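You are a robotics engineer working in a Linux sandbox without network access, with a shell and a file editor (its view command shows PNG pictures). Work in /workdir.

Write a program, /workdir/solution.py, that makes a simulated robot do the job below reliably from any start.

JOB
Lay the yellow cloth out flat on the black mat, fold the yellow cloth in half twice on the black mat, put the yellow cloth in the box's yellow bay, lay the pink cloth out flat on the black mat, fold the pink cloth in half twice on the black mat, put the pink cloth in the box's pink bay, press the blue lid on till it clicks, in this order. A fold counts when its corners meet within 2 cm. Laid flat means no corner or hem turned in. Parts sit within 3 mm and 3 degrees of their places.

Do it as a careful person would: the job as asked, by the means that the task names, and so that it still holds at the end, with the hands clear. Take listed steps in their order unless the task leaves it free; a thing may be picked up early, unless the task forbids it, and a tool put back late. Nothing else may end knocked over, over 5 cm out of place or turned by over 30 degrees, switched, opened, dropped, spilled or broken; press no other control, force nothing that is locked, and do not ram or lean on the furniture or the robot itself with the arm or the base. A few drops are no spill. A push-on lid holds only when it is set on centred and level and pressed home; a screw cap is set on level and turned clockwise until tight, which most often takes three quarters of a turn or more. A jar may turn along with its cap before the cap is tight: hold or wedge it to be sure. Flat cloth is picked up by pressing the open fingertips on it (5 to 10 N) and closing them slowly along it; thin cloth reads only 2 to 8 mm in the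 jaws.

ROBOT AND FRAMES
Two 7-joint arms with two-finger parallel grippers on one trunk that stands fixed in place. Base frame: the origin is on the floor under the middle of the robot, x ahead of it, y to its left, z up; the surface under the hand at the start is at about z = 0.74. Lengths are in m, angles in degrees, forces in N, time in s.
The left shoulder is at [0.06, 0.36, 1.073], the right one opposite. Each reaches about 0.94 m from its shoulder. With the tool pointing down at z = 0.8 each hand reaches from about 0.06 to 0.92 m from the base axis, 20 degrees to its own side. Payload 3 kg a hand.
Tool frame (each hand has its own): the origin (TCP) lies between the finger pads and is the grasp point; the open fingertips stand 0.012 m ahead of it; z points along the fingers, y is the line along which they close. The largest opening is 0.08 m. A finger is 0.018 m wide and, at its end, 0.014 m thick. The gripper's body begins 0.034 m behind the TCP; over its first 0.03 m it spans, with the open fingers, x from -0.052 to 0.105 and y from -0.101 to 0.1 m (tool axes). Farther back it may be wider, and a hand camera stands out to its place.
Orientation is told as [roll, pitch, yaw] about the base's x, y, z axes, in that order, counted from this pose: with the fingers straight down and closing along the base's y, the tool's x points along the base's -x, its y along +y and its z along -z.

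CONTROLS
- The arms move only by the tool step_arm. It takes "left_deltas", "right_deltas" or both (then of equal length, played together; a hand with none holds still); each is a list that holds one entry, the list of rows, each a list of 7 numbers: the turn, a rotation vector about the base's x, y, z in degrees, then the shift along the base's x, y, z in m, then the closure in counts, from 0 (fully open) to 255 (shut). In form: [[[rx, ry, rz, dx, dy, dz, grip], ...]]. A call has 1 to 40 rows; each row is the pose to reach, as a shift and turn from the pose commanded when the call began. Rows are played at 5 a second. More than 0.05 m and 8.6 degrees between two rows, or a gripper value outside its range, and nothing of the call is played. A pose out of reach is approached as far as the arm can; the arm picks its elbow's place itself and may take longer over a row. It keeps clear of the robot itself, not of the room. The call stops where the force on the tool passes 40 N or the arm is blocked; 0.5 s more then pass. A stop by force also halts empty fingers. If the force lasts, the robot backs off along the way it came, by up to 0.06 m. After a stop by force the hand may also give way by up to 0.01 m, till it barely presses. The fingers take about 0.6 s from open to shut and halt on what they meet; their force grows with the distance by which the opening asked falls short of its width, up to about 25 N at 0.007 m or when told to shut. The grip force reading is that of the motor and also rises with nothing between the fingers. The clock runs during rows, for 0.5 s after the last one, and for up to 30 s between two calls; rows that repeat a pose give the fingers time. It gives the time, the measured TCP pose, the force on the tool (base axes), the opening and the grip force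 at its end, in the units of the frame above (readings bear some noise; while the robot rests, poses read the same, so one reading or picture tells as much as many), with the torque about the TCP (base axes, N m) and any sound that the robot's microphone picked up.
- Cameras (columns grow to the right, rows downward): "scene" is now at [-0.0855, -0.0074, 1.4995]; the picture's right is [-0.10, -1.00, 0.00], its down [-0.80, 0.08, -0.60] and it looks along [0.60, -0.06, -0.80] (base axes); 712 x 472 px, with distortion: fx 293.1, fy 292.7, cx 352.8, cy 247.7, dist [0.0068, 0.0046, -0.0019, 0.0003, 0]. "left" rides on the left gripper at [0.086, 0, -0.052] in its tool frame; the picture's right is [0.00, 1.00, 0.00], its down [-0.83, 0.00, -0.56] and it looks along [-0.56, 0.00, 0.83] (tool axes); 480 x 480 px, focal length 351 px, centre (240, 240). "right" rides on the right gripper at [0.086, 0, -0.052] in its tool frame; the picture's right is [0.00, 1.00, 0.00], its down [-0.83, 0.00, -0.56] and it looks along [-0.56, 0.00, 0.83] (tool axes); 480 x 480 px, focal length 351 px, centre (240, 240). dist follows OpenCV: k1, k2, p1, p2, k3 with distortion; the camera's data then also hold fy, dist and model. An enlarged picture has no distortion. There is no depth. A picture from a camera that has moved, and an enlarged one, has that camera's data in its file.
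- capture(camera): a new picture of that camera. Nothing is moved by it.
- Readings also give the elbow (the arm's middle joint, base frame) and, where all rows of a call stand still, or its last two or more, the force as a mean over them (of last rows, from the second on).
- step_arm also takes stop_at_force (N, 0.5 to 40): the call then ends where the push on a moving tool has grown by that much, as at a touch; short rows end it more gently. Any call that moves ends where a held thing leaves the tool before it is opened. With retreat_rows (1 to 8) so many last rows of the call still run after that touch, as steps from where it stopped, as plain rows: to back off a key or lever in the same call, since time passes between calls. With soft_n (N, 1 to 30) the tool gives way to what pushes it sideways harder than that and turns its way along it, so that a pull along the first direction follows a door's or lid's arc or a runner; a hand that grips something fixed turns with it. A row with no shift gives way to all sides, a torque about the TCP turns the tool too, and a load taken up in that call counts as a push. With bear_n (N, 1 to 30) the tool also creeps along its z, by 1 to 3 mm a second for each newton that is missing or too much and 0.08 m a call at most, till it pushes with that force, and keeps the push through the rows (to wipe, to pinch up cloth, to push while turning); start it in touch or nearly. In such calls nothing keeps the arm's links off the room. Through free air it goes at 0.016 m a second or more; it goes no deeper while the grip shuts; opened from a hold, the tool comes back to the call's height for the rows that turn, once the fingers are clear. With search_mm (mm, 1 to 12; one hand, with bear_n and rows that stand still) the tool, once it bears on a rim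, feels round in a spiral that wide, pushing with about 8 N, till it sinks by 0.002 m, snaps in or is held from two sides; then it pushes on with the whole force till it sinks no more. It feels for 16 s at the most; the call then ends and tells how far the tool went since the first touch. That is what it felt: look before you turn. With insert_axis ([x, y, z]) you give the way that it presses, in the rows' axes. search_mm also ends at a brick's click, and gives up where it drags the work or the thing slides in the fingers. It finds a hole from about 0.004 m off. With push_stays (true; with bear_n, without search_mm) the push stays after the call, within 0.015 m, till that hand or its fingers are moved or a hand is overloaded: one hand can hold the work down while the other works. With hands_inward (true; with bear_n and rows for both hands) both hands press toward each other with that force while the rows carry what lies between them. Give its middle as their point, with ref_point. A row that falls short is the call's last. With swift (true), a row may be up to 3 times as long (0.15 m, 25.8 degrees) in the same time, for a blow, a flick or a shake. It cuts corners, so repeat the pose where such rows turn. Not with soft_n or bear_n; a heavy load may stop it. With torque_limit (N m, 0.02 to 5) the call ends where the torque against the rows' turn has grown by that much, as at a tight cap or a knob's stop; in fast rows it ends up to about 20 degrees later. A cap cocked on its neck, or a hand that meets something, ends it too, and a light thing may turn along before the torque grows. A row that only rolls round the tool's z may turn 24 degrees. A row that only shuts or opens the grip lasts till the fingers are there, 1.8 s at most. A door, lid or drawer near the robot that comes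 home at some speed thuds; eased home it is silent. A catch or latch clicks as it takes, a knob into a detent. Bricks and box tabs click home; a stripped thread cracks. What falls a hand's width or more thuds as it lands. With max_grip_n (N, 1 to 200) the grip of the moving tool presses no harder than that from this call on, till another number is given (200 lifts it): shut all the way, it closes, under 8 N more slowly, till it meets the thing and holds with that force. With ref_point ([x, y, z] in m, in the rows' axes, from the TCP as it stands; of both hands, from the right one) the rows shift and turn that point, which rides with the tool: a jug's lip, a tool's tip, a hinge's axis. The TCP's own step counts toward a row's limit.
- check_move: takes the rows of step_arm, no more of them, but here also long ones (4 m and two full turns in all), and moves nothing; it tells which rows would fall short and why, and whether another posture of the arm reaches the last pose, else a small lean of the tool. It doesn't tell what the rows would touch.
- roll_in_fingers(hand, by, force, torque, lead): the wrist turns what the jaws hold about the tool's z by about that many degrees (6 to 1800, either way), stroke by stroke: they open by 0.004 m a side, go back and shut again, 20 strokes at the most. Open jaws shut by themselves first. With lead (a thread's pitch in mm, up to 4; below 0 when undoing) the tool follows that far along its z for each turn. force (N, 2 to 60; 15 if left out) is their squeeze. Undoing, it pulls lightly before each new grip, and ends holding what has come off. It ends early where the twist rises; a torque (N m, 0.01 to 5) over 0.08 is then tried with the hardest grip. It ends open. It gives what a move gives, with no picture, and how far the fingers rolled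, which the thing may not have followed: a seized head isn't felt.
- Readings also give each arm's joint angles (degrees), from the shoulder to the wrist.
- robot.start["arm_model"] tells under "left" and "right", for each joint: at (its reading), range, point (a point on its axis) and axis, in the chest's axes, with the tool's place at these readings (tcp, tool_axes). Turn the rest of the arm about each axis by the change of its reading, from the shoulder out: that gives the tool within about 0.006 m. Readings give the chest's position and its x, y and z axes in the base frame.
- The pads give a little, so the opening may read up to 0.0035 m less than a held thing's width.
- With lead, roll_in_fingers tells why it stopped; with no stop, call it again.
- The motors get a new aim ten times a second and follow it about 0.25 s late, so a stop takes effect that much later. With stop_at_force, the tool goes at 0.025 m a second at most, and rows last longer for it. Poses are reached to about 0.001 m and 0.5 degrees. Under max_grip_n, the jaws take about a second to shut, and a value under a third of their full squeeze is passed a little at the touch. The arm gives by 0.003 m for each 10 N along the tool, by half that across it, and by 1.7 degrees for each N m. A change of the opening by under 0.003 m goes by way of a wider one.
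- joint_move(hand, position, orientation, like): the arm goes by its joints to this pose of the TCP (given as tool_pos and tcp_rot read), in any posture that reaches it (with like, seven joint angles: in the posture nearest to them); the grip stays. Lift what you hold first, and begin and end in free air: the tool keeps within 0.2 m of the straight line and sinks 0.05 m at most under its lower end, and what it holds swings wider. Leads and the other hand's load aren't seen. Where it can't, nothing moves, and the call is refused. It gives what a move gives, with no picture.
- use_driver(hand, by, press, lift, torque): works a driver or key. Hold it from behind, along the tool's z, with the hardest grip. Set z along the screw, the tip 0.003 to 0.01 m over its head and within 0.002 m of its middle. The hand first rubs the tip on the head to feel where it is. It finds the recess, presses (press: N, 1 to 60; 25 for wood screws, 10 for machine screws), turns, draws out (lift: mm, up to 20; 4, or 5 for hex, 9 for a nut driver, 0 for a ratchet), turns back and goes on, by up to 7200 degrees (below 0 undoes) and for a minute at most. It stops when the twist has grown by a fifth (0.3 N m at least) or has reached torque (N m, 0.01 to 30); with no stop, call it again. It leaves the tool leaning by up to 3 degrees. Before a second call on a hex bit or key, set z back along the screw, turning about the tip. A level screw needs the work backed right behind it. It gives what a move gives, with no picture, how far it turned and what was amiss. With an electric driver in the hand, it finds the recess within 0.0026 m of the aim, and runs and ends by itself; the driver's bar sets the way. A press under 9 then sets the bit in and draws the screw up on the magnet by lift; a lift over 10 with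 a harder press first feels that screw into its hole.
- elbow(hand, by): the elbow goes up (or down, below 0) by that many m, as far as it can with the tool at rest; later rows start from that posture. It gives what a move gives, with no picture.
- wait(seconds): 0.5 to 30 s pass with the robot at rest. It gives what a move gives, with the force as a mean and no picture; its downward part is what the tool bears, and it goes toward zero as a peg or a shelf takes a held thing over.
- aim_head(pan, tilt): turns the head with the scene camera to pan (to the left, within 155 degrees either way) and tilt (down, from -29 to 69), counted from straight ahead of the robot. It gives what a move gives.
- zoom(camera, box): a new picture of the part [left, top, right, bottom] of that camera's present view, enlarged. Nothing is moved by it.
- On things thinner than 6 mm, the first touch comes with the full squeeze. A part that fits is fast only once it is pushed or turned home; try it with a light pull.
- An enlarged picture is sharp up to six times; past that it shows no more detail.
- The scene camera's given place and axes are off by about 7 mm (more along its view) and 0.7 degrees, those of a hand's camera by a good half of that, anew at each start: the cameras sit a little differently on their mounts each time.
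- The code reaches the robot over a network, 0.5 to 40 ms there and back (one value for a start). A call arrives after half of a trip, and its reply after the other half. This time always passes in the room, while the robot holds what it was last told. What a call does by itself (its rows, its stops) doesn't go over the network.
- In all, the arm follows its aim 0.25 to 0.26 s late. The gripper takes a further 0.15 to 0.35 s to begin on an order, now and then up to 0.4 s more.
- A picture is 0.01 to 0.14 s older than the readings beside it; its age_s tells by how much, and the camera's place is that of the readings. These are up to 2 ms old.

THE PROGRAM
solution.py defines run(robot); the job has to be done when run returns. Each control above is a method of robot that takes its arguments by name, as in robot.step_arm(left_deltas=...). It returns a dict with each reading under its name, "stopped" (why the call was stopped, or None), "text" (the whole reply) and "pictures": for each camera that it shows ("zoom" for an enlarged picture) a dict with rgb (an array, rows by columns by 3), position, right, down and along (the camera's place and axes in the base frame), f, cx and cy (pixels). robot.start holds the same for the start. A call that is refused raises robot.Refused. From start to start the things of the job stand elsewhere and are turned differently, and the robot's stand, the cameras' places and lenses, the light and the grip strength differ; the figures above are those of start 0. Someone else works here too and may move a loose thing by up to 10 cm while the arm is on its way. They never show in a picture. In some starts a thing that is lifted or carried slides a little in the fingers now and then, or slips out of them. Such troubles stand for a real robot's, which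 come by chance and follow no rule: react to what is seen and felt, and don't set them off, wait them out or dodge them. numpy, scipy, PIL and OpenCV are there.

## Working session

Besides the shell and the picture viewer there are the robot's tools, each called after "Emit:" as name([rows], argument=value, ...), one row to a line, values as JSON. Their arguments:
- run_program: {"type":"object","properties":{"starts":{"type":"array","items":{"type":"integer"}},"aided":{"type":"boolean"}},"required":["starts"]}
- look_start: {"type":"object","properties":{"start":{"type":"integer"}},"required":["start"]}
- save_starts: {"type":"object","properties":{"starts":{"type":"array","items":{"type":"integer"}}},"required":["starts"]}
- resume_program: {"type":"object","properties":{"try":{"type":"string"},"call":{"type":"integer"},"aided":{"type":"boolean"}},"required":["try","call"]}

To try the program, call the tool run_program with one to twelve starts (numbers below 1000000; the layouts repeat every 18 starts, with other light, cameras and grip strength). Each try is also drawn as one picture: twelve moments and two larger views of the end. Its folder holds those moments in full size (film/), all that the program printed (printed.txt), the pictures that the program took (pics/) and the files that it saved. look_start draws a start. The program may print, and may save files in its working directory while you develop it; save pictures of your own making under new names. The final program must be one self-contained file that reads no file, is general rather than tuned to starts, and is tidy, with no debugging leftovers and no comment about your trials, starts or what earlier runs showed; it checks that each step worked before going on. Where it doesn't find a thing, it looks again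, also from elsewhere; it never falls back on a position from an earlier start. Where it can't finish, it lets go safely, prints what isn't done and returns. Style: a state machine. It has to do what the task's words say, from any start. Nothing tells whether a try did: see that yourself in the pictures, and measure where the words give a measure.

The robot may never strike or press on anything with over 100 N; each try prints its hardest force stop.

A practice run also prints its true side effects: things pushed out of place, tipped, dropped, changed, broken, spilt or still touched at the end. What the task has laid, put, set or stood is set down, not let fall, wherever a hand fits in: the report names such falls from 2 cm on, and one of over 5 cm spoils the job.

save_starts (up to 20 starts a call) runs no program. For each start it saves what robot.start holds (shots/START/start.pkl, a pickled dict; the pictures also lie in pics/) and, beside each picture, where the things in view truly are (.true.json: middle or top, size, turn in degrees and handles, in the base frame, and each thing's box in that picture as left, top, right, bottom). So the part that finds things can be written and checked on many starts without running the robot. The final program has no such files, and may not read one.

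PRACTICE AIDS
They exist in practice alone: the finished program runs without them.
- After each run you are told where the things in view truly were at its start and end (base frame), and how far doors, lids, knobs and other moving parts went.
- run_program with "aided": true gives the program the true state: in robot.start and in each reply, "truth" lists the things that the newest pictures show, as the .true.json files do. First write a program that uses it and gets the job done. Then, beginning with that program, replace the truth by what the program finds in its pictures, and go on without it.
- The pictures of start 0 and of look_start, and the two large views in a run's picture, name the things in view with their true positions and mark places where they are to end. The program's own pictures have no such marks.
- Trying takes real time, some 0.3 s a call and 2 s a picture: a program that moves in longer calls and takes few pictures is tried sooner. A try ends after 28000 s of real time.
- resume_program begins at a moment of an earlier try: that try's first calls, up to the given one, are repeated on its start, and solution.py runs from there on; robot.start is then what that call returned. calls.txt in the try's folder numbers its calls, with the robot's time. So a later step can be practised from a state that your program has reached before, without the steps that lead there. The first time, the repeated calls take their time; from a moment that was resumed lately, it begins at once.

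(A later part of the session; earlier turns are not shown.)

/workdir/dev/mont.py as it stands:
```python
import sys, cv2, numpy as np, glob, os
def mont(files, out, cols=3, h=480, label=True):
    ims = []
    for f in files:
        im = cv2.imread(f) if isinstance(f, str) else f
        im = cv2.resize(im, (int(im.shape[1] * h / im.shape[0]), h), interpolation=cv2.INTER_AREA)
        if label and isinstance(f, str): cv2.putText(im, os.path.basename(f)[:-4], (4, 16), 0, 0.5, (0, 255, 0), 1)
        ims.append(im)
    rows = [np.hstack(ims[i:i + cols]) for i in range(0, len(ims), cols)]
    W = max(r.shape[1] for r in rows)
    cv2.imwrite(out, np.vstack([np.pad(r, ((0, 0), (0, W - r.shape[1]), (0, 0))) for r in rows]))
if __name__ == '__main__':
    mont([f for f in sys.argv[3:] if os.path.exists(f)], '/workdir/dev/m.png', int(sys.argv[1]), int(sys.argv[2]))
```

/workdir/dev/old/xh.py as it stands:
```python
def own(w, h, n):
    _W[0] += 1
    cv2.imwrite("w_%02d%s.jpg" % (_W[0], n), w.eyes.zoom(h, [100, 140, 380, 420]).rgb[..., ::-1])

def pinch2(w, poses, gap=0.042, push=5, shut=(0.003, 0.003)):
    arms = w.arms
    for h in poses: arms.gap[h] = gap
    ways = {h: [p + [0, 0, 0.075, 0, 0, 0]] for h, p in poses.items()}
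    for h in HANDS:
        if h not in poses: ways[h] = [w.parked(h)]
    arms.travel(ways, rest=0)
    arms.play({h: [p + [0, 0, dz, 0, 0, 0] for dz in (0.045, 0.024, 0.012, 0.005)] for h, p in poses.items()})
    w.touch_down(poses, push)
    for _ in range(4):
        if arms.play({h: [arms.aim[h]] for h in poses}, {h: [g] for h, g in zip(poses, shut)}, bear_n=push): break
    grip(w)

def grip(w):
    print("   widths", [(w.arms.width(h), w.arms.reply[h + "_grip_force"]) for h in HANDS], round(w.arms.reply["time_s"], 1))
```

View /workdir/dev/m.png

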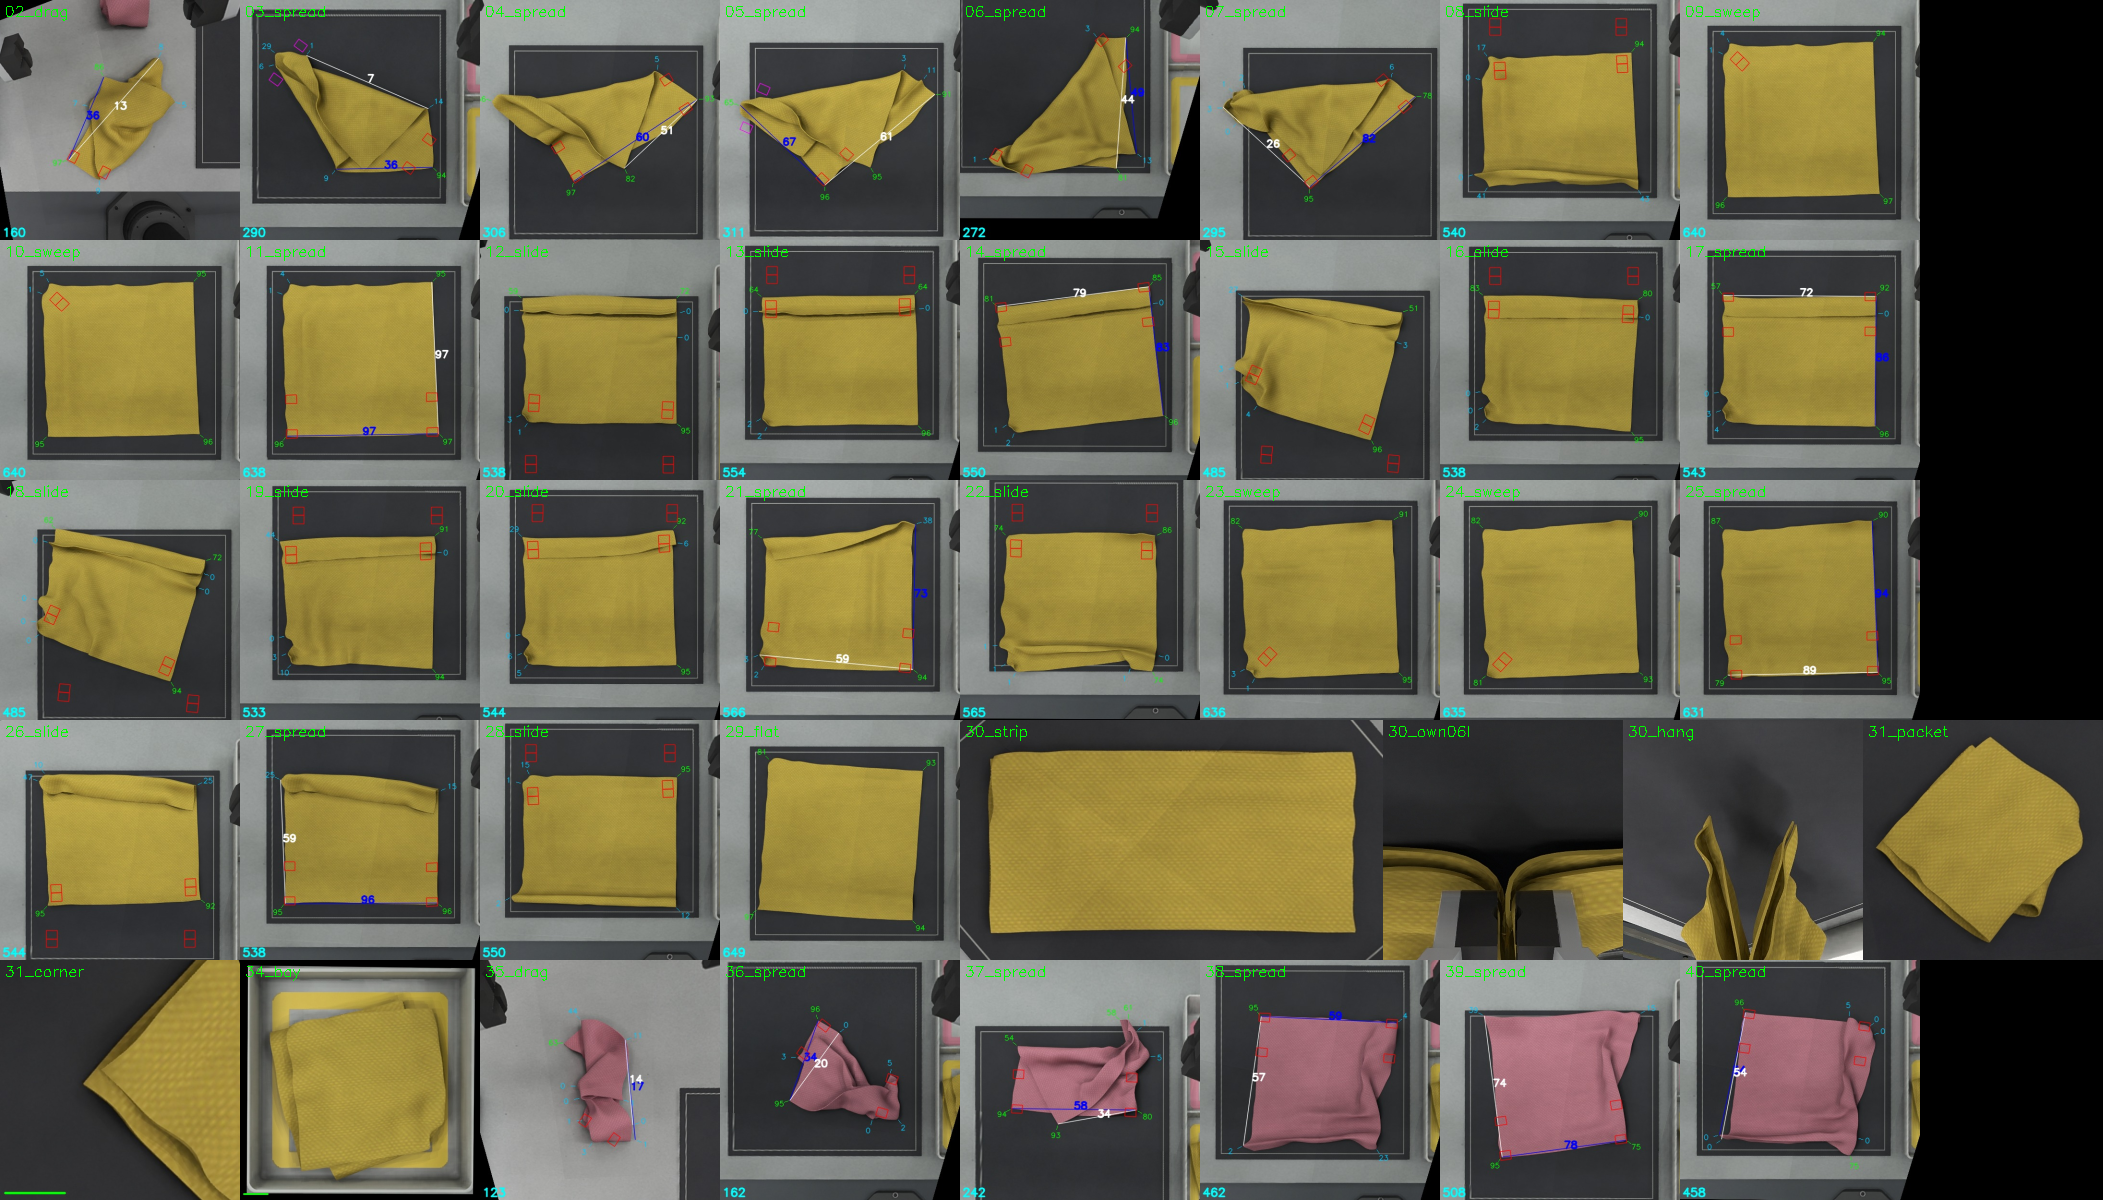

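```bash
cd /workdir/dev; d=$(ls -d ../runs/075*22*); e=$(ls -d ../runs/075*18*); rm -f m.png; ls $d/*packet.jpg $e/*packet.jpg $d/*hang.jpg $e/*hang.jpg; python3 mont.py 4 480 $d/31_packet.jpg $d/31_corner.jpg $d/34_bay.jpg $d/49_packet.jpg $d/*9_hang.jpg $d/48_strip.jpg $d/50_packet.jpg $e/*hang.jpg $e/*packet.jpg $d/13_slide.jpg
```

```text
../runs/075_start18/26_hang.jpg
../runs/075_start18/27_packet.jpg
../runs/075_start22/30_hang.jpg
../runs/075_start22/31_packet.jpg
../runs/075_start22/49_hang.jpg
../runs/075_start22/50_packet.jpg
```

View /workdir/dev/m.png

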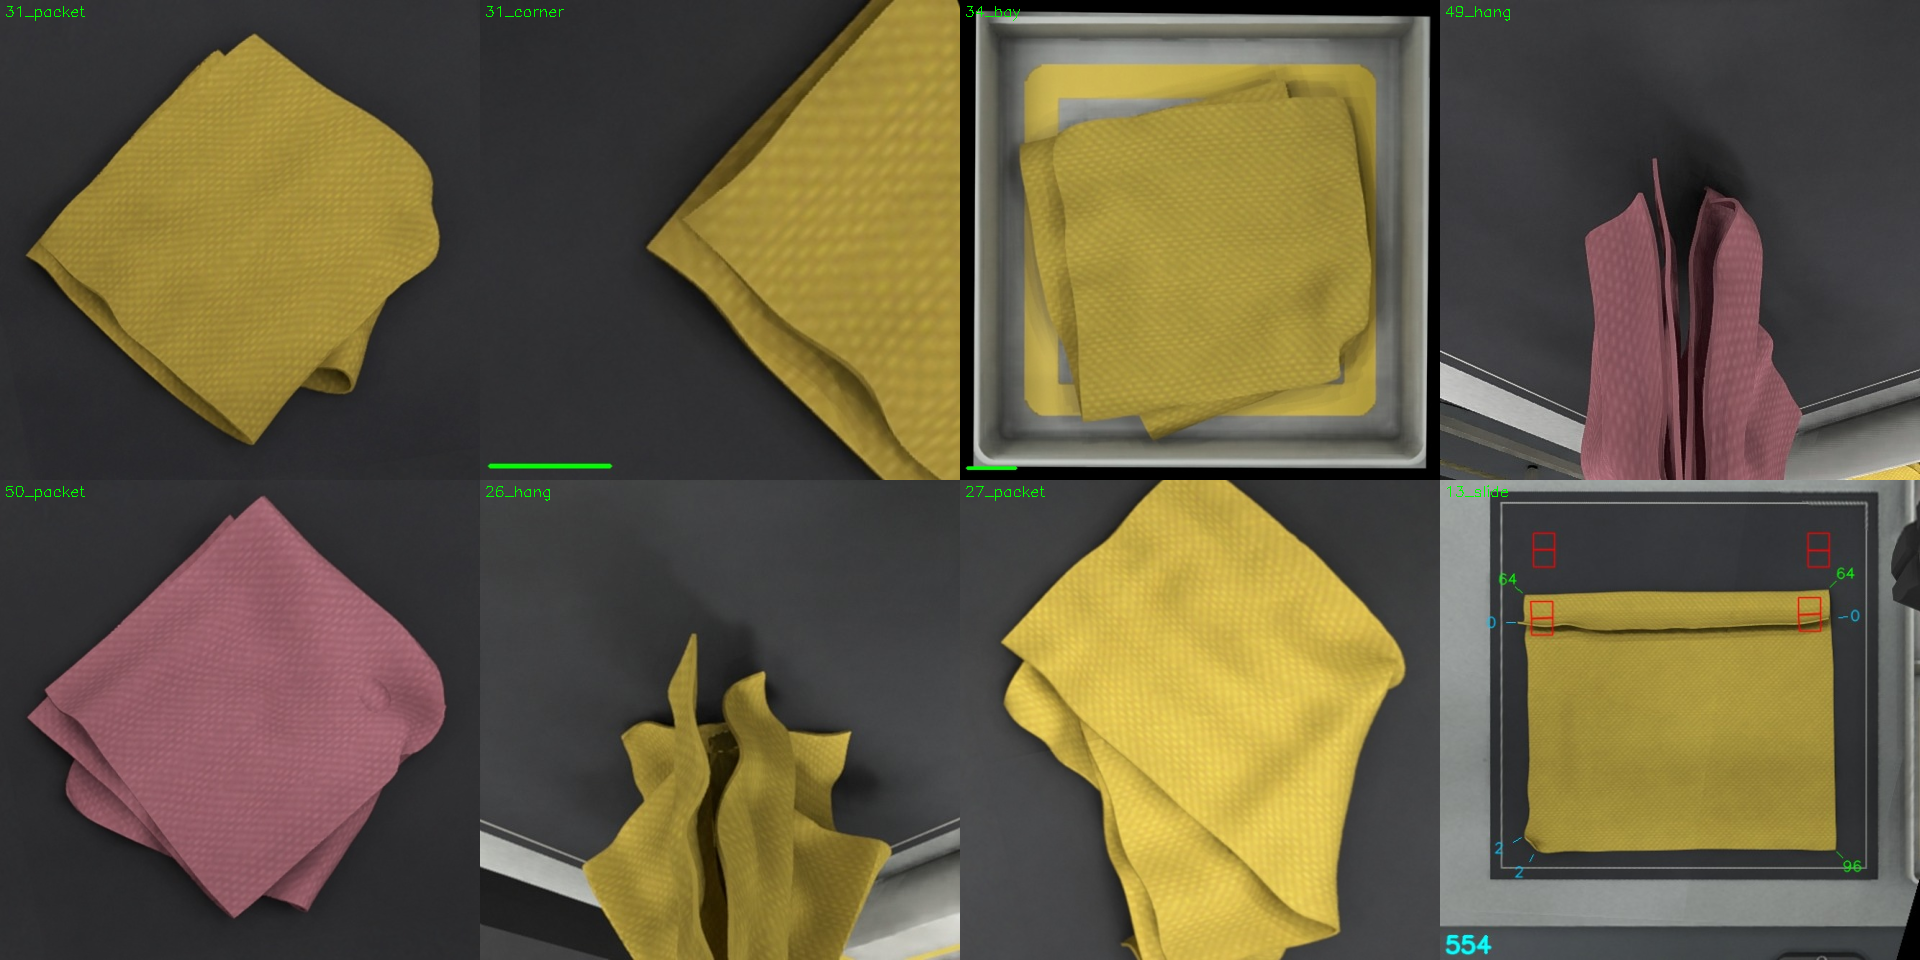

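```bash
cd /workdir/dev; ls old | tr '\n' ' '; ls /workdir; ls -la /workdir/runs | awk '{print $8, $9}' | tr '\n' ' '; echo; for f in $(ls -tr old/e*.py e3*.py e4*.py | tail -32); do echo "== $f"; head -c 420 $f | tr '\n' '|' | tr -s ' '; echo; done
```

```text
e1.py e10.py e11.py e12.py e13.py e14.py e15.py e16.py e17.py e2.py e20.py e21.py e22.py e23.py e24.py e25.py e26.py e27.py e28.py e29.py e3.py e4.py e5.py e6.py e7.py e8.py e9.py m0.png m1.png m2.png old_p2.txt p4_old.txt p5_v2.py p5_v3.py p8_v1.py t1.py t2.py t3.py t4.py t5.py t6.py t7.py t8.py v1 x1.py x2.py x3.py xf.py xh.py xlib.py xs.py xt.py xw.py NOTES.md
__pycache__
dev
pics
runs
shots
solution.py
start0
  00:30 . 16:48 .. 16:25 002_start1 16:27 003_start1 16:30 004_start1 16:30 004_start2 16:30 004_start3 16:30 004_start4 16:35 005_start1 16:35 005_start3 16:43 006_start2 16:41 006_start3 17:00 007_start16 16:59 007_start3 16:52 007_start4 16:59 007_start5 17:05 008_start16 17:10 009_start16 17:20 010_start16 17:15 010_start3 17:19 010_start4 17:17 010_start5 17:28 011_start5 17:30 012_start5 17:36 013_start5 17:40 014_start5 17:42 015_start5 17:46 016_start5 17:51 017_start5 17:54 018_start5 17:58 019_start5 18:03 020_start5 18:06 021_start5 18:12 022_start5 18:21 023_start0 18:21 023_start1 18:21 023_start2 18:21 023_start3 18:31 024_start0 18:31 024_start1 18:42 025_start1 18:45 026_start1 18:55 027_start0 18:53 027_start1 18:52 027_start2 18:54 027_start3 19:05 028_start1 19:11 029_start1 19:16 030_start1 19:26 031_start1 19:33 032_start1 19:40 033_start1 19:44 034_start1 19:48 035_start1 19:50 036_start1 19:52 037_start1 19:59 038_start1 20:05 039_start3 20:05 039_start4 20:07 040_start3 20:08 041_start3 21:36 042_start0 20:49 042_start4 21:47 043_start1 21:51 044_start1 21:54 045_start1 21:58 046_start1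 22:08 047_start1 22:11 048_start1 22:14 049_start1 22:17 050_start1 22:20 051_start1 22:28 052_start1 22:38 053_start1 22:41 054_start1 22:46 055_start1 22:58 056_start1 23:08 057_start1 23:13 058_start1 23:20 059_start1 23:26 060_start1 23:29 061_start1 23:31 062_start1 23:35 063_start1 23:39 064_start1 23:41 065_start1 23:47 066_start1 23:53 067_start1 23:57 068_start1 00:00 069_start1 00:02 070_start1 00:04 071_start1 00:06 072_start1 00:09 073_start1 00:28 074_start4 01:27 075_start18 01:26 075_start22 
== old/e9.py
STATE = {'error': {'scene': [-0.01166, -0.00152, 0.00619, -0.01867, -0.01388, 0.00905], 'left': [0.00301, 0.00325, 0.00423, 0.00202, 0.00764, 0.0181], 'right': [-0.00191, 0.00136, -0.00673, 0.00031, -0.00043, 0.0127]}, 'mat': [0.5455, 0.0205, -0.66]}|def watch(w, cam, target, name, half=0.05):| whole = w.wholes[cam] = w.wholes.get(cam) or w.eyes.capture(cam)| v = w.eyes.zoom_on(whole, np.array(target) + np.arra
== old/e10.py
STATE = {'error': {'scene': [-0.01166, -0.00152, 0.00619, -0.01867, -0.01388, 0.00905], 'left': [0.00301, 0.00325, 0.00423, 0.00202, 0.00764, 0.0181], 'right': [-0.00191, 0.00136, -0.00673, 0.00031, -0.00043, 0.0127]}, 'mat': [0.5455, 0.0205, -0.66]}|def run(robot):| w = Work(robot); w.restore(STATE); colour = "yellow"| s = w.look(colour); r = report(s)| cs = corners_of(s, r)| relay(w, s, cs[1].xy, cs[2].
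== old/e11.py
STATE = {'error': {'scene': [-0.01166, -0.00152, 0.00619, -0.01867, -0.01388, 0.00905], 'left': [0.00301, 0.00325, 0.00423, 0.00202, 0.00764, 0.0181], 'right': [-0.00191, 0.00136, -0.00673, 0.00031, -0.00043, 0.0127]}, 'mat': [0.5455, 0.0205, -0.66]}|def watch(w, cam, target, name, half=0.04):| whole = w.wholes[cam] = w.wholes.get(cam) or w.eyes.capture(cam)| v = w.eyes.zoom_on(whole, np.array(target) + np.arra
== old/e12.py
def scoop1(w, h, edge, out, yaw, reach, clear, roll, push=6, steps=6):| arms = w.arms; gap = reach + clear| p = leaned(pose(edge - out * (reach - clear) / 2, PINCH_Z + 0.001, yaw), -out, roll)| arms.gap[h] = gap| arms.travel({h: p + [0, 0, 0.06, 0, 0, 0]}, rest=0)| arms.play({h: [p + [0, 0, dz, 0, 0, 0] for dz in (0.03, 0.016, 0.008)]})| w.touch_down([h], push)| print(" moment", mom(w, h, out))|
== old/e13.py
def grab(w, h, p, gap, shift, push=6, steps=6, lift=None, name=""):| arms = w.arms| arms.gap[h] = gap| out = tool_axes(p)[:2, 1] * (np.sign(tool_axes(p)[:2, 1] @ -shift) or 1)| arms.move({h: p + [0, 0, 0.06, 0, 0, 0]})| arms.play({h: [p + [0, 0, dz, 0, 0, 0] for dz in (0.03, 0.016, 0.007)]})| w.touch_down([h], push)| print(" moment", mom(w, h, out))| t = [*p[:2], MAT_Z]| gaps = np.linspace
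== old/e14.py
def pinch2(w, poses, gap=0.036, push=6, step=0.006):| arms = w.arms| for h in poses: arms.gap[h] = gap| ways = {h: [p + [0, 0, 0.075, 0, 0, 0]] for h, p in poses.items()}| for h in HANDS:| if h not in poses: ways[h] = [w.parked(h)]| arms.travel(ways, rest=0)| arms.play({h: [p + [0, 0, dz, 0, 0, 0] for dz in (0.045, 0.024, 0.012, 0.005)] for h, p in poses.items()})| w.touch_down(poses, push
== old/e16.py
def lever(w, h):| y = tool_axes(w.arms.aim[h])[:2, 1]| f = w.arms.force(h)[2]| return -float(np.array(w.arms.reply[h + "_moment"])[:2] @ perp(y)) / max(f, 1)||def own(w, h, n):| _W[0] += 1| cv2.imwrite("w_%02d%s.jpg" % (_W[0], n), w.eyes.zoom(h, [130, 170, 350, 390]).rgb[..., ::-1])||def ptrial(w, poses, gap, push, mode, pics=True):| arms = w.arms| for h in poses: arms.gap[h] = gap| arms.move(
== old/e15.py
def relay2(w, s, a, b, way, psi, gap, side_in, hem_in, push, wide, shut, back=0.0):| arms, table = w.arms, w.table| a, b = sorted((a.xy, b.xy), key=lambda p: -p[1]); u = unit(a - b); phi = wrap(heading(u) - 90); go = way * direction(phi)| yaws = {h: -SIDE[h] * (psi if way < 0 else 180 - psi) for h in HANDS}| pinches = {h: pose(c - SIDE[h] * u * side_in - go * hem_in, PINCH_Z, phi + yaws[h]) for h, c in zi
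== old/e17.py
def run(robot):| w = Work(robot); w.restore(STATE); w.wholes = {}; arms = w.arms| s = w.look("yellow"); r = report(s); cs = corners_of(s, r)| for shut in (0.0025, 0.0019, 0.0013, 0.0006):| arms.set_gap({h: 0.04 for h in HANDS}); arms.set_gap({h: shut for h in HANDS}); print("EMPTY", shut); grip(w)| ends = sorted(midline(s, r, 1), key=lambda p: -p[1])| poses = facing((ends[0] + ends[1]) / 2, wrap
== old/e20.py
def run(robot):| w = Handler(robot); survey(w); mat = w.table.mat| colour, other = ("yellow", "pink") if round(mat.centre[0] * 20 - 0.9) % 4 == 0 else ("pink", "yellow")| w.table.other_cloth = heap_cells(w, other)[::5]| s = flatten(w, colour, heap_cells(w, colour).mean(0))| if not s: return| fold1(w, s)| s = look(w, colour); trace("img", "sight", draw_sight(s))|
== old/e21.py
def landing(w, s, way, back, lean, slide, pics):| arms, table = w.arms, w.table| cs = s.corners| a, b = (cs[0], cs[3]) if way > 0 else (cs[1], cs[2])| yaw = wrap(heading(a.xy - b.xy) - 90)| pair = Pair({"left": s.grip_at(a, yaw - 90), "right": s.grip_at(b, yaw + 90)})| forward = way * direction(table.mat.yaw)| print("VARIANT", way, back, lean, slide)| w.pinch(pair.pinches(), {h: PINCH_GAP for 
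== old/e22.py
def slide(w, spots, shifts, yaws, push=3, gap=0.0):| arms = w.arms| poses = {h: pose(spots[h], PINCH_Z, yaws[h]) for h in spots}| arms.gap.update({h: gap for h in spots})| w.go_to({h: above(p, 0.06) for h, p in poses.items()})| w.set_fingertips(poses, push)| arms.move({h: arms.shifted(h, *shifts[h]) for h in spots}, step=0.008, bear_n=push)| arms.move({h: [arms.shifted(h, dz=0.015), arms.shifted(
== old/e23.py
def run(robot):| w = Handler(robot); restore(w, STATE); arms = w.arms| s = flatten(w, "pink", None); way = 1| for push, inset, lean in ((4, 0.02, 15), (4, 0.02, 0), (3, 0.02, 15), (3, 0.02, 0), (6, 0.02, 15), (6, 0.02, 0), (2, 0.02, 0), (2, 0.02, 0), (4, 0.02, 8), (4, 0.013, 0)):| cs = [t.xy for t in s.corners]| a, b = (cs[0], cs[3]) if way > 0 else (cs[1], cs[2])| line = unit(a - b); f 
== old/e24.py
def middle_ends(s):| r = Rectangle.around(s.edge, -40); cs = [min(s.tips, key=lambda t: dist(t.xy, c)).xy for c in r.corners()]| return mid_hem(s, cs[0], cs[1]), mid_hem(s, cs[2], cs[3])||def notch(w, s, depth):| spine, hem = middle_ends(s); u = unit(spine - hem)| yaw = wrap(heading(u) - 90) + 90| first = {"right": trailing(hem + u * 0.008, yaw, u, 12)}| last = {"right": trailing(hem + u * (0.008 + 
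== old/e26.py
|def run(robot):| w = Handler(robot); restore(w, STATE); arms = w.arms; h = "right"| s = look(w, "pink"); strip(w, s, "a")| spine, hem = middle_ends(s); u = unit(spine - hem); first = True| for gap, offs in ((0.044, (0, -3, -6, -9, 3, 6, 9)), (0.052, (0, -3, -6, 3, 6)), (0.034, (0, -3, -6, 3, 6))):| for off in offs:| pair = Pair({"left": Grip(spine - u * 0.012 + perp(u) * off / 1000), "r
== old/e27.py
|def run(robot):| w = Handler(robot); restore(w, STATE); arms = w.arms| s = quick(w, "pink")| stow(w, s, w.table.box.at([0.0875, 0]), 0.028, 1, [(-0.16, 0.172), (-0.08, 0.165), (-0.03, 0.12), (0.01, 0.075), (0.045, 0.035), (0.075, 0.01)])|
== old/e25.py
|def run(robot):| w = Handler(robot); restore(w, STATE); arms = w.arms| w.scene = w.eyes.capture("scene")| s = flatten(w, "pink", None)| fold1(w, s); s = look(w, "pink"); strip(w, s, "a")| notch(w, s, 0.012); s = look(w, "pink"); strip(w, s, "b")| try: fold2(w, s)| except Mishap as e: print("MISHAP", e); w.put_down()| s = look(w, "pink"); square(w, s, "c")| if s.rectangle.size.max() < 0.148
== old/e28.py
|def over(w, shape, z, height=0.36):| c = shape.centre| p = aimed([min(c[0], 0.66), c[1], z + height], [*c, z], wrap(shape.yaw, 180))| w.arms.gap["right"] = OPEN| w.go_to({"right": p}, rest=2)| return w.eyes.capture("right")||def run(robot):| w = Handler(robot); survey(w); arms = w.arms; h = "right"| box, lid = spot_box(w.scene), spot_lid(w.scene)| v = over(w, box, RIM_Z); fine = w.eyes.zoom_o
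== old/e29.py
|def run(robot):| w = Handler(robot); arms = w.arms; h = "right"; arms.gap[h] = 0.0| def show():| r = arms.reply; print({k[6:] if k.startswith("right_") else k: v for k, v in r.items() if not k.startswith(("left", "chest", "head", "text", "pictures", "right_j", "right_e", "right j", "truth", "stopped in", "right_grip"))})| def side(n):| v = w.eyes.capture("left"); _W[0] += 1| z = w.eyes.
== e33.py
def run(robot):| job, w = resume(robot, S1, ["pink"]); arms = w.arms| s = job.look()| hem, spine = s.side_middles(FIRST_FOLD_YAW - 90); inward = unit(spine - hem)| hem = w.bare_lower_hem("pink", hem, inward)| keep = []| for inset in (0.006, 0.010, 0.003, 0.008, 0.006):| pair = Pair({"left": Grip(hem + inward * inset), "right": Grip(spine - inward * 0.012)}, lean=22)| poses = pair.pinch
== e35.py
def run(robot):| job, w = resume(robot, S1, ["pink"]); arms = w.arms| pair = Pair({h: Grip(arms.aim[h][:2]) for h in HANDS}, lean=22)| half = CLOTH_SIZE / 2; yaw = SECOND_FOLD_YAW; forward = direction(yaw); centre = w.table.mat.centre + [0, 0.02]| w.carry([pair.at(pair.centre, pair.yaw, 0.03)], step=0.03); own(w, "left"); own(w, "right")| w.carry([pair.at(pair.centre, pair.yaw, half + 0.015)], step=0.0
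== e36.py
def run(robot):| job, w = resume(robot, S1, ["pink"]); arms = w.arms| for h in HANDS: arms.gap[h] = FOLD_GAP| tips_pic(w)| for g in (0.027, 0.02, 0.013, 0.007, 0.0):| w.work_jaws(HANDS, g); tips_pic(w, "_%d" % (g * 1000)); print([arms.width(h) for h in HANDS])| base = {h: arms.aim[h].copy() for h in HANDS}| arms.move({h: drawn_back(base[h], 0.003) for h in HANDS}); arms.set_gap({h: FOLD_GAP f
== e37.py
def run(robot):| job, w = resume(robot, S1, ["pink"]); arms = w.arms| for h in HANDS: arms.gap[h] = FOLD_GAP| w.work_jaws(HANDS, 0.01)| arms.move({h: drawn_back(arms.aim[h], 0.003) for h in HANDS}); arms.set_gap({h: FOLD_GAP for h in HANDS})| w.touch_down(HANDS); tips_pic(w, "_down")| w.work_jaws(HANDS, 0.0); tips_pic(w); print([arms.width(h) for h in HANDS])| land(w, job)|
== e31.py
def stow2(w, sight, colour, path, film=(), reach=0.028, step=0.02):| arms, box, h = w.arms, w.table.box, "right"| packet = Rectangle.around(sight.edge, SECOND_FOLD_YAW)| out = unit(packet.corners()[3] - packet.centre)| yaw = wrap(heading(out) + 90, 180); w.scoop(sight.edge[np.argmax(sight.edge @ out)], out, yaw, reach=reach); own(w, h)| sx, sy = np.sign([BAY_PLACE[colour], -box.local(packet.centre)[1]]
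== e32.py
def run(robot):| job, w = resume(robot, S1, ["pink"])| s = job.look(); w.stow(s, "yellow"); bay = bay_of(w.table.box, "yellow").centre| w.table.box = w.find_box(w.table.box)| s = w.find_cloth("pink", bay); trace("shape", "bay", s); bay_corner(w, bay + [0.05, 0.05])|
== e30.py
def run(robot):| job, w = resume(robot, S1, ["pink"])| job.look(); print(job.fold_once()); print(job.fold_again())| trace("corner", w, job.sight, Rectangle.around(job.sight.edge, SECOND_FOLD_YAW).corners()[1])| w.stow(job.sight, "pink"); w.table.box = w.find_box(w.table.box)| bay = bay_of(w.table.box, "pink").centre| v = w.look_down(bay, FLOOR_Z); trace("save", "inbay", dict(whole=v, fine=w.eyes.zoo
== e38.py
def gather(w, p, gap, push, grip=25, h="left", undo=True):| arms = w.arms| arms.set_gap({h: gap}, max_grip_n=200)| w.go_to({h: above(p, 0.04)}) if arms.aim[h][2] > 0.83 else None| w.set_fingertips({h: p}, push)| z0, f0 = arms.aim[h][2], arms.force(h)[2]| for _ in range(3):| if arms.play({h: [arms.aim[h]]}, {h: [0.0]}, bear_n=push, max_grip_n=grip): break| print("T", gap, push, "z %.4f f %.
== e34.py
def run(robot):| job, w = resume(robot, S1, ["pink"])| job.look(); print(job.fold_again())| r = Rectangle.around(job.sight.edge, SECOND_FOLD_YAW)| trace("corner", w, job.sight, r.corners()[1]); side_view(w, r.at([-0.04, 0.06]), 75, half=0.05)|
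== e40.py
def run(robot):| job, w = resume(robot, S1, ["pink"]); arms = w.arms| variants = [(0.034, 5, 9), (0.034, 9, 16), (0.034, 5, 200), (0.056, 5, 9)]| n = 0| for rnd in range(3):| s = job.look(); left, right = s.side_middles(0); across = unit(left - right); ahead = -perp(across)| for off in ((-0.08, 0.0, 0.08), (-0.04, 0.04), (-0.08, 0.0, 0.08))[rnd]:| gap, push, grip = variants[n % 4]
== e39.py
def run(robot):| job, w = resume(robot, S1, ["pink"]); arms = w.arms; h = "left"| s = job.look()| hem, spine = s.side_middles(FIRST_FOLD_YAW - 90); inward = unit(spine - hem); along = perp(inward)| hem = w.bare_lower_hem("pink", hem, inward)| def pic():| v = w.eyes.zoom(h, [80, 190, 400, 510 - 30][:3] + [480]); _W[0] += 1| v = w.eyes.zoom(h, [70, 140, 410, 480]); _write("%02d_w%02d" % (_N
== e41.py
def run(robot):| job, w = resume(robot, S1, ["pink"]); k = variant()| hem, inward = strip_frame(job)| upper, square, bared = see_hem(w, "pink", hem, inward)| p = hem_pose(upper, square, 0.003, 22)| hem_trial(w, p, 0.066, 5, [(0, 0.054), (0, 0.042), (0, 0.03), (0, 0.0)])|
== e42.py
def run(robot):| job, w = resume(robot, S4, ["yellow"]); CAP[0] = 400| job.run("flatten")|
```

```bash
cd /workdir; cat dev/xh.py; cat dev/old/e12.py | tail -30
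```

```text
def variant():
    k = int(open("/workdir/dev/variant.txt").read()); open("/workdir/dev/variant.txt", "w").write(str(k + 1)); print("VARIANT", k); return k
def wide_pic(w):
    _O[0] += 1; cv2.imwrite("%02d_own%02d.jpg" % (_N[0], _O[0]), w.eyes.zoom("left", [90, 170, 390, 470]).rgb[60:400, :, ::-1])
def see_hem(w, colour, hem, inward):
    yaw = wrap(heading(inward), about=-90)
    whole = w.pictures_from({"left": aimed([*(hem - inward * 0.04), MAT_Z + 0.17], [*hem, MAT_Z], yaw)})[0]
    close = w.eyes.zoom_on(whole, with_height(Rectangle(hem, yaw, (0.06, 0.09)).corners(), MAT_Z))
    upper, square, bared = bared_hem(close, colour, hem, inward); print("bared %.4f" % bared, round(wrap(heading(square) - yaw), 1))
    return upper, square, bared
def hem_pose(upper, square, back, lean):
    return leaned(pose(upper - square * back, PINCH_Z + 0.008 * math.sin(math.radians(lean)), wrap(heading(square), about=-90)), square, lean)
def hem_trial(w, p, gap, push, strokes, grip=200, undo=True):
    arms = w.arms; h = "left"
    arms.set_gap({h: gap}, max_grip_n=200)
    if arms.aim[h][2] > 0.83: w.go_to({h: above(p, 0.075)})
    w.set_fingertips({h: rolled(p, strokes[0][0])}, push)
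    roll = strokes[0][0]
    for r, g in strokes:
        if r != roll:
            arms.play({h: [rolled(arms.aim[h], r - roll)] * 3}, bear_n=push); roll = r
        lv = lever(w, h)
        for _ in range(3):
            if arms.play({h: [arms.aim[h]]}, {h: [g]}, bear_n=push, max_grip_n=grip): break
        print("  stroke", r, g, "lever %.3f" % lv, "w", arms.width(h), arms.force(h).round()); wide_pic(w)
    arms.move({h: arms.shifted(h, dz=0.015)}, rest=2); print("  lifted", arms.width(h)); wide_pic(w)
    if undo:
        arms.move({h: above(p, 0.005)}); w.touch_down([h])
        for _ in range(3):
            if arms.play({h: [arms.aim[h]]}, {h: [gap]}, bear_n=5, max_grip_n=200): break
        arms.move({h: drawn_back(arms.aim[h], 0.03)}); wide_pic(w)
def strip_frame(job):
    sight = job.look(); hem, spine = sight.side_middles(FIRST_FOLD_YAW - 90); inward = unit(spine - hem)
    return hem - BEND_ALLOWANCE * perp(inward), inward
    w.touch_down([h], push)
    print("  moment", mom(w, h, out))
    gaps = np.linspace(gap, 0, steps + 1)[1:]
    rows = [arms.shifted(h, *(-out * (gap - g) / 2)) for g in gaps]
    arms.play({h: rows}, {h: list(gaps)}, bear_n=push)
    if arms.width(h) > 0.008: arms.set_gap({h: 0})
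    print("  width", arms.width(h), mom(w, h, out))

def run(robot):
    w = Work(robot); w.restore(STATE); w.wholes = {}; arms = w.arms
    s = w.look("yellow"); r = report(s); truth(w, "yellow")
    long = int(np.argmax(r.size)); go = r.axes[long] * np.sign(r.axes[long][0])
    pts = outline(s.footprint, s.grid); d = pts - r.centre
    e = pts[np.argmin(np.abs(cross(go, d)) + (d @ go > 0))]; t = pts[np.argmin(np.abs(cross(go, d)) + (d @ go < 0))]
    print("edge", e, t, go)
    arms.travel({"left": pose(e, 0.9, wrap(heading(go) + 90, 180, -90)), "right": aimed([*(r.centre + direction(-110) * 0.30), MAT_Z + 0.19], [*r.centre, MAT_Z + 0.03], 70)})
    reach = 0.03; h = "left"; mid = [*r.centre, MAT_Z]
    scoop1(w, h, e, -go, wrap(heading(go) + 90, 180, -90), reach, 0.007, 2.5)
    watch(w, "right", mid, half=0.1)
    p = arms.aim[h]; end = t - go * (reach - 0.006); R = dist(p[:2], end) / 2; way = []
    for k in np.linspace(0, 1, 13)[1:]:
        share = 0.5 * (k + (1 - math.cos(math.pi * k)) / 2)
        way.append(leaned(pose(p[:2] + (end - p[:2]) * share, PINCH_Z + 0.018 * k + 0.9 * R * math.sin(math.pi * k), p[5]), -go, 0))
        way[-1] = leaned(way[-1], -go, 25 * k)
    for part in (way[:3], way[3:6], way[6:9], way[9:]):
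        arms.move({h: part}); watch(w, "right", mid, half=0.1)
    arms.set_gap({h: 0.03}); watch(w, "right", mid, half=0.1)
    arms.move({h: [arms.shifted(h, *(go * 0.012), 0.012), arms.shifted(h, *(go * 0.025), 0.04), arms.shifted(h, *(go * 0.025), 0.08)]})
    watch(w, "right", mid, half=0.1)
    s = w.look("yellow"); r = report(s); truth(w, "yellow")
```

```bash
cd /workdir/runs; grep -H "scooped" */printed.txt | sed 's/printed.txt://' | tr '\n' ' '; echo; grep -H -B3 "^cusp" */printed.txt | grep "widths\|lifted\|cusp" | sed 's/printed.txt[:-]//' | tail -30 | tr '\n' ';'; ls 05[2-8]*/*.jpg | grep -i "bay\|packet\|corner" | tr '\n' ' '; grep -A12 "STATE stow" 075_start22/printed.txt | cut -c1-200 | head -5; grep -B8 -A3 "^scooped" 075_start22/printed.txt | sed 's/.*R \[/R [/' | cut -c1-150
```

```text
031_start1/scooped 0.0042 034_start1/scooped 0.0036 035_start1/scooped 0.0103 036_start1/scooped 0.0032 037_start1/scooped 0.0032 038_start1/scooped 0.0037 042_start0/scooped 0.0064 042_start0/scooped 0.0031 043_start1/scooped 0.0035 052_start1/scooped 0.0067 053_start1/scooped 0.0057 054_start1/scooped 0.0031 055_start1/scooped 0.003 056_start1/scooped 0.0094 075_start22/scooped 0.0024 
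048_start1/cusp 0.0187;056_start1/cusp 0.0333;056_start1/cusp -0.0021;056_start1/cusp -0.0021;056_start1/cusp nan;064_start1/lifted 0.0025;064_start1/cusp 0.0375;066_start1/lifted 0.0024;066_start1/cusp -0.0042;073_start1/widths [0.0045, 0.0024];073_start1/lifted [0.0043, 0.0025];073_start1/cusp 0.0625;074_start4/widths+ [0.0047, 0.0032];074_start4/lifted [0.0047, 0.0032];074_start4/cusp nan;075_start18/widths+ [0.0087, 0.0031];075_start18/lifted [0.0086, 0.0033];075_start18/cusp 0.1042;075_start22/widths+ [0.0049, 0.0029];075_start22/lifted [0.0048, 0.0028];075_start22/cusp 0.4208;075_start22/widths [0.0039, 0.003];075_start22/lifted [0.0039, 0.0029];075_start22/cusp 0.0917;052_start1/02_bay.jpg 052_start1/02_corner.jpg 053_start1/02_bay.jpg 053_start1/02_corner.jpg 054_start1/02_bay.jpg 054_start1/02_corner.jpg 055_start1/03_bay.jpg 055_start1/03_corner.jpg 056_start1/03_corner.jpg 056_start1/03_packet.jpg STATE stow 1 t 752
   . t=756.2 r1725 L [0.685, 0.231, 0.88] [-30, 37, 0] F[0, 0, 0] w0.0802 g0 R [0.449, -0.479, 1.078] [0, 0, 0] F[1, -1, 0] w0.0794 g0 {'swift': True} 
   . t=758.5 r1728 L [0.45, 0.482, 1.083] [0, 0, 0] F[1, 0, 1] w0.0802 g0 R [0.681, -0.208, 1.049] [2, 30, 0] F[1, 0, 0] w0.0794 g0 {'swift': True} 
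spot 0.8901
saved 32_box real 1733
saved 32_box real 1733
outline [0.6562, -0.2047] -0.0291 [0.3434, 0.171] [24, 24, 24, 22]
R [0.681, -0.209, 1.05] [2, 30, 0] F[1, 1, 0] w0.0331 g0 {'max_grip_n': 200} 
R [0.694, 0.024, 0.823] [3, 0, 47] F[-1, 0, 0] w0.0331 g0 {'swift': True} 
R [0.694, 0.022, 0.764] [3, 0, 47] F[0, -1, 5] w0.0335 g1  
R [0.693, 0.022, 0.764] [3, 0, 47] F[-1, 0, 6] w0.0335 g0 {'bear_n': 6} 
R [0.681, 0.033, 0.759] [3, 0, 47] F[2, -1, 6] w0.0036 g11 {'bear_n': 6, 'max_grip_n': 18} 
R [0.681, 0.034, 0.759] [3, 0, 47] F[2, 0, 7] w0.0024 g20  
scooped 0.0024
R [0.568, -0.259, 0.767] [1, 0, 0] F[-4, 0, 11] w0.0024 g20  
R [0.566, -0.258, 0.767] [1, 0, 0] F[1, 0, 0] w0.0203 g0  
R [0.565, -0.257, 0.844] [1, 0, 0] F[1, -1, 0] w0.0203 g0  
```

```bash
cd /workdir/dev; d=$(ls -d ../runs/075*22*); e=$(ls -d ../runs/075*18*); grep "^bared\|^fold_again\|STATE fold_again" $e/printed.txt | tr '\n' ';'; echo; grep -A9 "^bared" $d/printed.txt | head -24 | sed 's/ R \[.*g[0-9]* / /' | cut -c1-130; ls $e/*strip.jpg; rm -f m.png; python3 mont.py 6 300 $(ls $d/*_hem*.jpg | head -5) $d/30_strip.jpg $(ls $e/*_hem*.jpg | head -12) $(ls $e/*strip.jpg | head -3)
```

```text
STATE fold_again 1 t 653;bared [0.001, 0.0003] -1.0;bared [0.0047, 0.0084] -3.2;bared [0.0076, 0.0134] -5.0;STATE fold_again 2 t 984;bared [0.0013, 0.0009] 3.0;bared [0.0071, 0.0043] 2.9;bared [0.015, 0.0115] 3.4;bared [0.0089, 0.0041] 4.4;bared [0.0175, 0.0128] 4.3;bared [0.0091, 0.0028] 5.6;fold_again: the strip's lower hem does not come free;STATE fold_again 3 t 1042;bared [0.0189, 0.0144] 2.3;bared [0.0094, 0.0039] 3.0;bared [0.0138, 0.0098] 2.0;bared [0.0091, 0.0038] 3.0;bared [0.0168, 0.0125] 2.2;bared [0.0095, 0.0048] 2.5;fold_again: the strip's lower hem does not come free;STATE fold_again 4 t 1101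;bared [0.0165, 0.0129] 2.2;bared [0.0091, 0.0042] 3.1;bared [0.0144, 0.0124] 1.4;bared [0.009, 0.0052] 2.9;bared [0.0142, 0.0121] 1.4;bared [0.0074, 0.004] 2.6;fold_again: the strip's lower hem does not come free;
bared [0.0009, 0.0023] -0.6
   . t=692.6 r1556 L [0.668, 0.107, 0.833] [0, 21, -131] F[0, 0, 0] w0.0638 g0 {'max_grip_n': 200} 
   . t=693.7 r1557 L [0.68, 0.118, 0.815] [0, 10, -131] F[0, 0, 0] w0.0638 g0 {'swift': True} 
   . t=694.8 r1559 L [0.679, 0.118, 0.76] [0, 10, -131] F[0, 0, -1] w0.0638 g0  
   . t=696.0 r1563 L [0.68, 0.118, 0.758] [0, 10, -131] F[0, 0, 4] w0.0637 g0 {'bear_n': 4} 
   . t=696.9 r1566 L [0.675, 0.112, 0.758] [0, 10, -130] F[2, 2, 6] w0.0638 g0 {'bear_n': 4} 
   . t=698.0 r1569 L [0.672, 0.111, 0.826] [0, 10, -131] F[0, -1, 0] w0.0638 g0  
   . t=699.2 r1570 L [0.668, 0.107, 0.831] [0, 20, -131] F[0, 1, 0] w0.0798 g0 {'swift': True} 
bared [0.0045, 0.0079] -1.8
   . t=700.4 r1573 L [0.669, 0.106, 0.831] [0, 20, -131] F[0, 1, -1] w0.0639 g0 {'max_grip_n': 200} 
   . t=701.3 r1574 L [0.677, 0.115, 0.814] [0, 10, -131] F[1, 1, 0] w0.0639 g0 {'swift': True} 
   . t=702.5 r1577 L [0.675, 0.114, 0.758] [0, 10, -131] F[0, 0, 1] w0.0639 g0  
   . t=703.6 r1581 L [0.675, 0.114, 0.758] [0, 10, -131] F[0, 0, 4] w0.0639 g0 {'bear_n': 4} 
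   . t=704.4 r1583 L [0.673, 0.111, 0.758] [0, 10, -130] F[0, 0, 4] w0.0639 g0 {'bear_n': 4} 
   . t=705.5 r1586 L [0.673, 0.108, 0.826] [0, 10, -130] F[1, 0, 0] w0.0639 g0  
   . t=706.6 r1587 L [0.67, 0.105, 0.83] [0, 21, -131] F[-1, 0, 0] w0.0800 g0 {'swift': True} 
bared [0.0061, 0.0094] -1.8
   . t=707.9 r1589 L [0.67, 0.105, 0.83] [0, 21, -131] F[0, 0, 1] w0.0638 g0 {'max_grip_n': 200} 
   . t=709.4 r1590 L [0.677, 0.111, 0.814] [0, 10, -131] F[0, 0, 1] w0.0638 g0 {'swift': True} 
   . t=711.3 r1594 L [0.675, 0.113, 0.758] [0, 10, -131] F[0, -1, 2] w0.0638 g0  
   . t=712.4 r1597 L [0.675, 0.113, 0.758] [0, 10, -131] F[-1, -1, 4] w0.0638 g0 {'bear_n': 4} 
   . t=713.2 r1600 L [0.672, 0.111, 0.758] [0, 10, -130] F[0, 0, 3] w0.0638 g0 {'bear_n': 4} 
   . t=714.5 r1603 L [0.671, 0.111, 0.828] [0, 10, -130] F[0, -1, 0] w0.0638 g0  
   . t=715.8 r1604 L [0.67, 0.108, 0.832] [0, 20, -131] F[0, 0, 0] w0.0801 g0 {'swift': True} 
../runs/075_start18/26_strip.jpg
../runs/075_start18/32_strip.jpg
../runs/075_start18/37_strip.jpg
../runs/075_start18/38_strip.jpg
../runs/075_start18/39_strip.jpg
../runs/075_start18/40_strip.jpg
```

View /workdir/dev/m.png

```text
read_image /workdir/dev/m.png failed: ret.returncode=1, ret.stderr=b'convert: the picture is 4284x1200 pixels; each side may be at most 4096\n'
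```

```bash
cd /workdir/dev; d=$(ls -d ../runs/075*22*); e=$(ls -d ../runs/075*18*); rm -f m.png; python3 mont.py 3 170 $(ls $d/*_hem*.jpg | head -5) $d/30_strip.jpg $(ls $e/*_hem*.jpg | head -9) $(ls $e/*strip.jpg | head -6)
```

```text
(no output)
```

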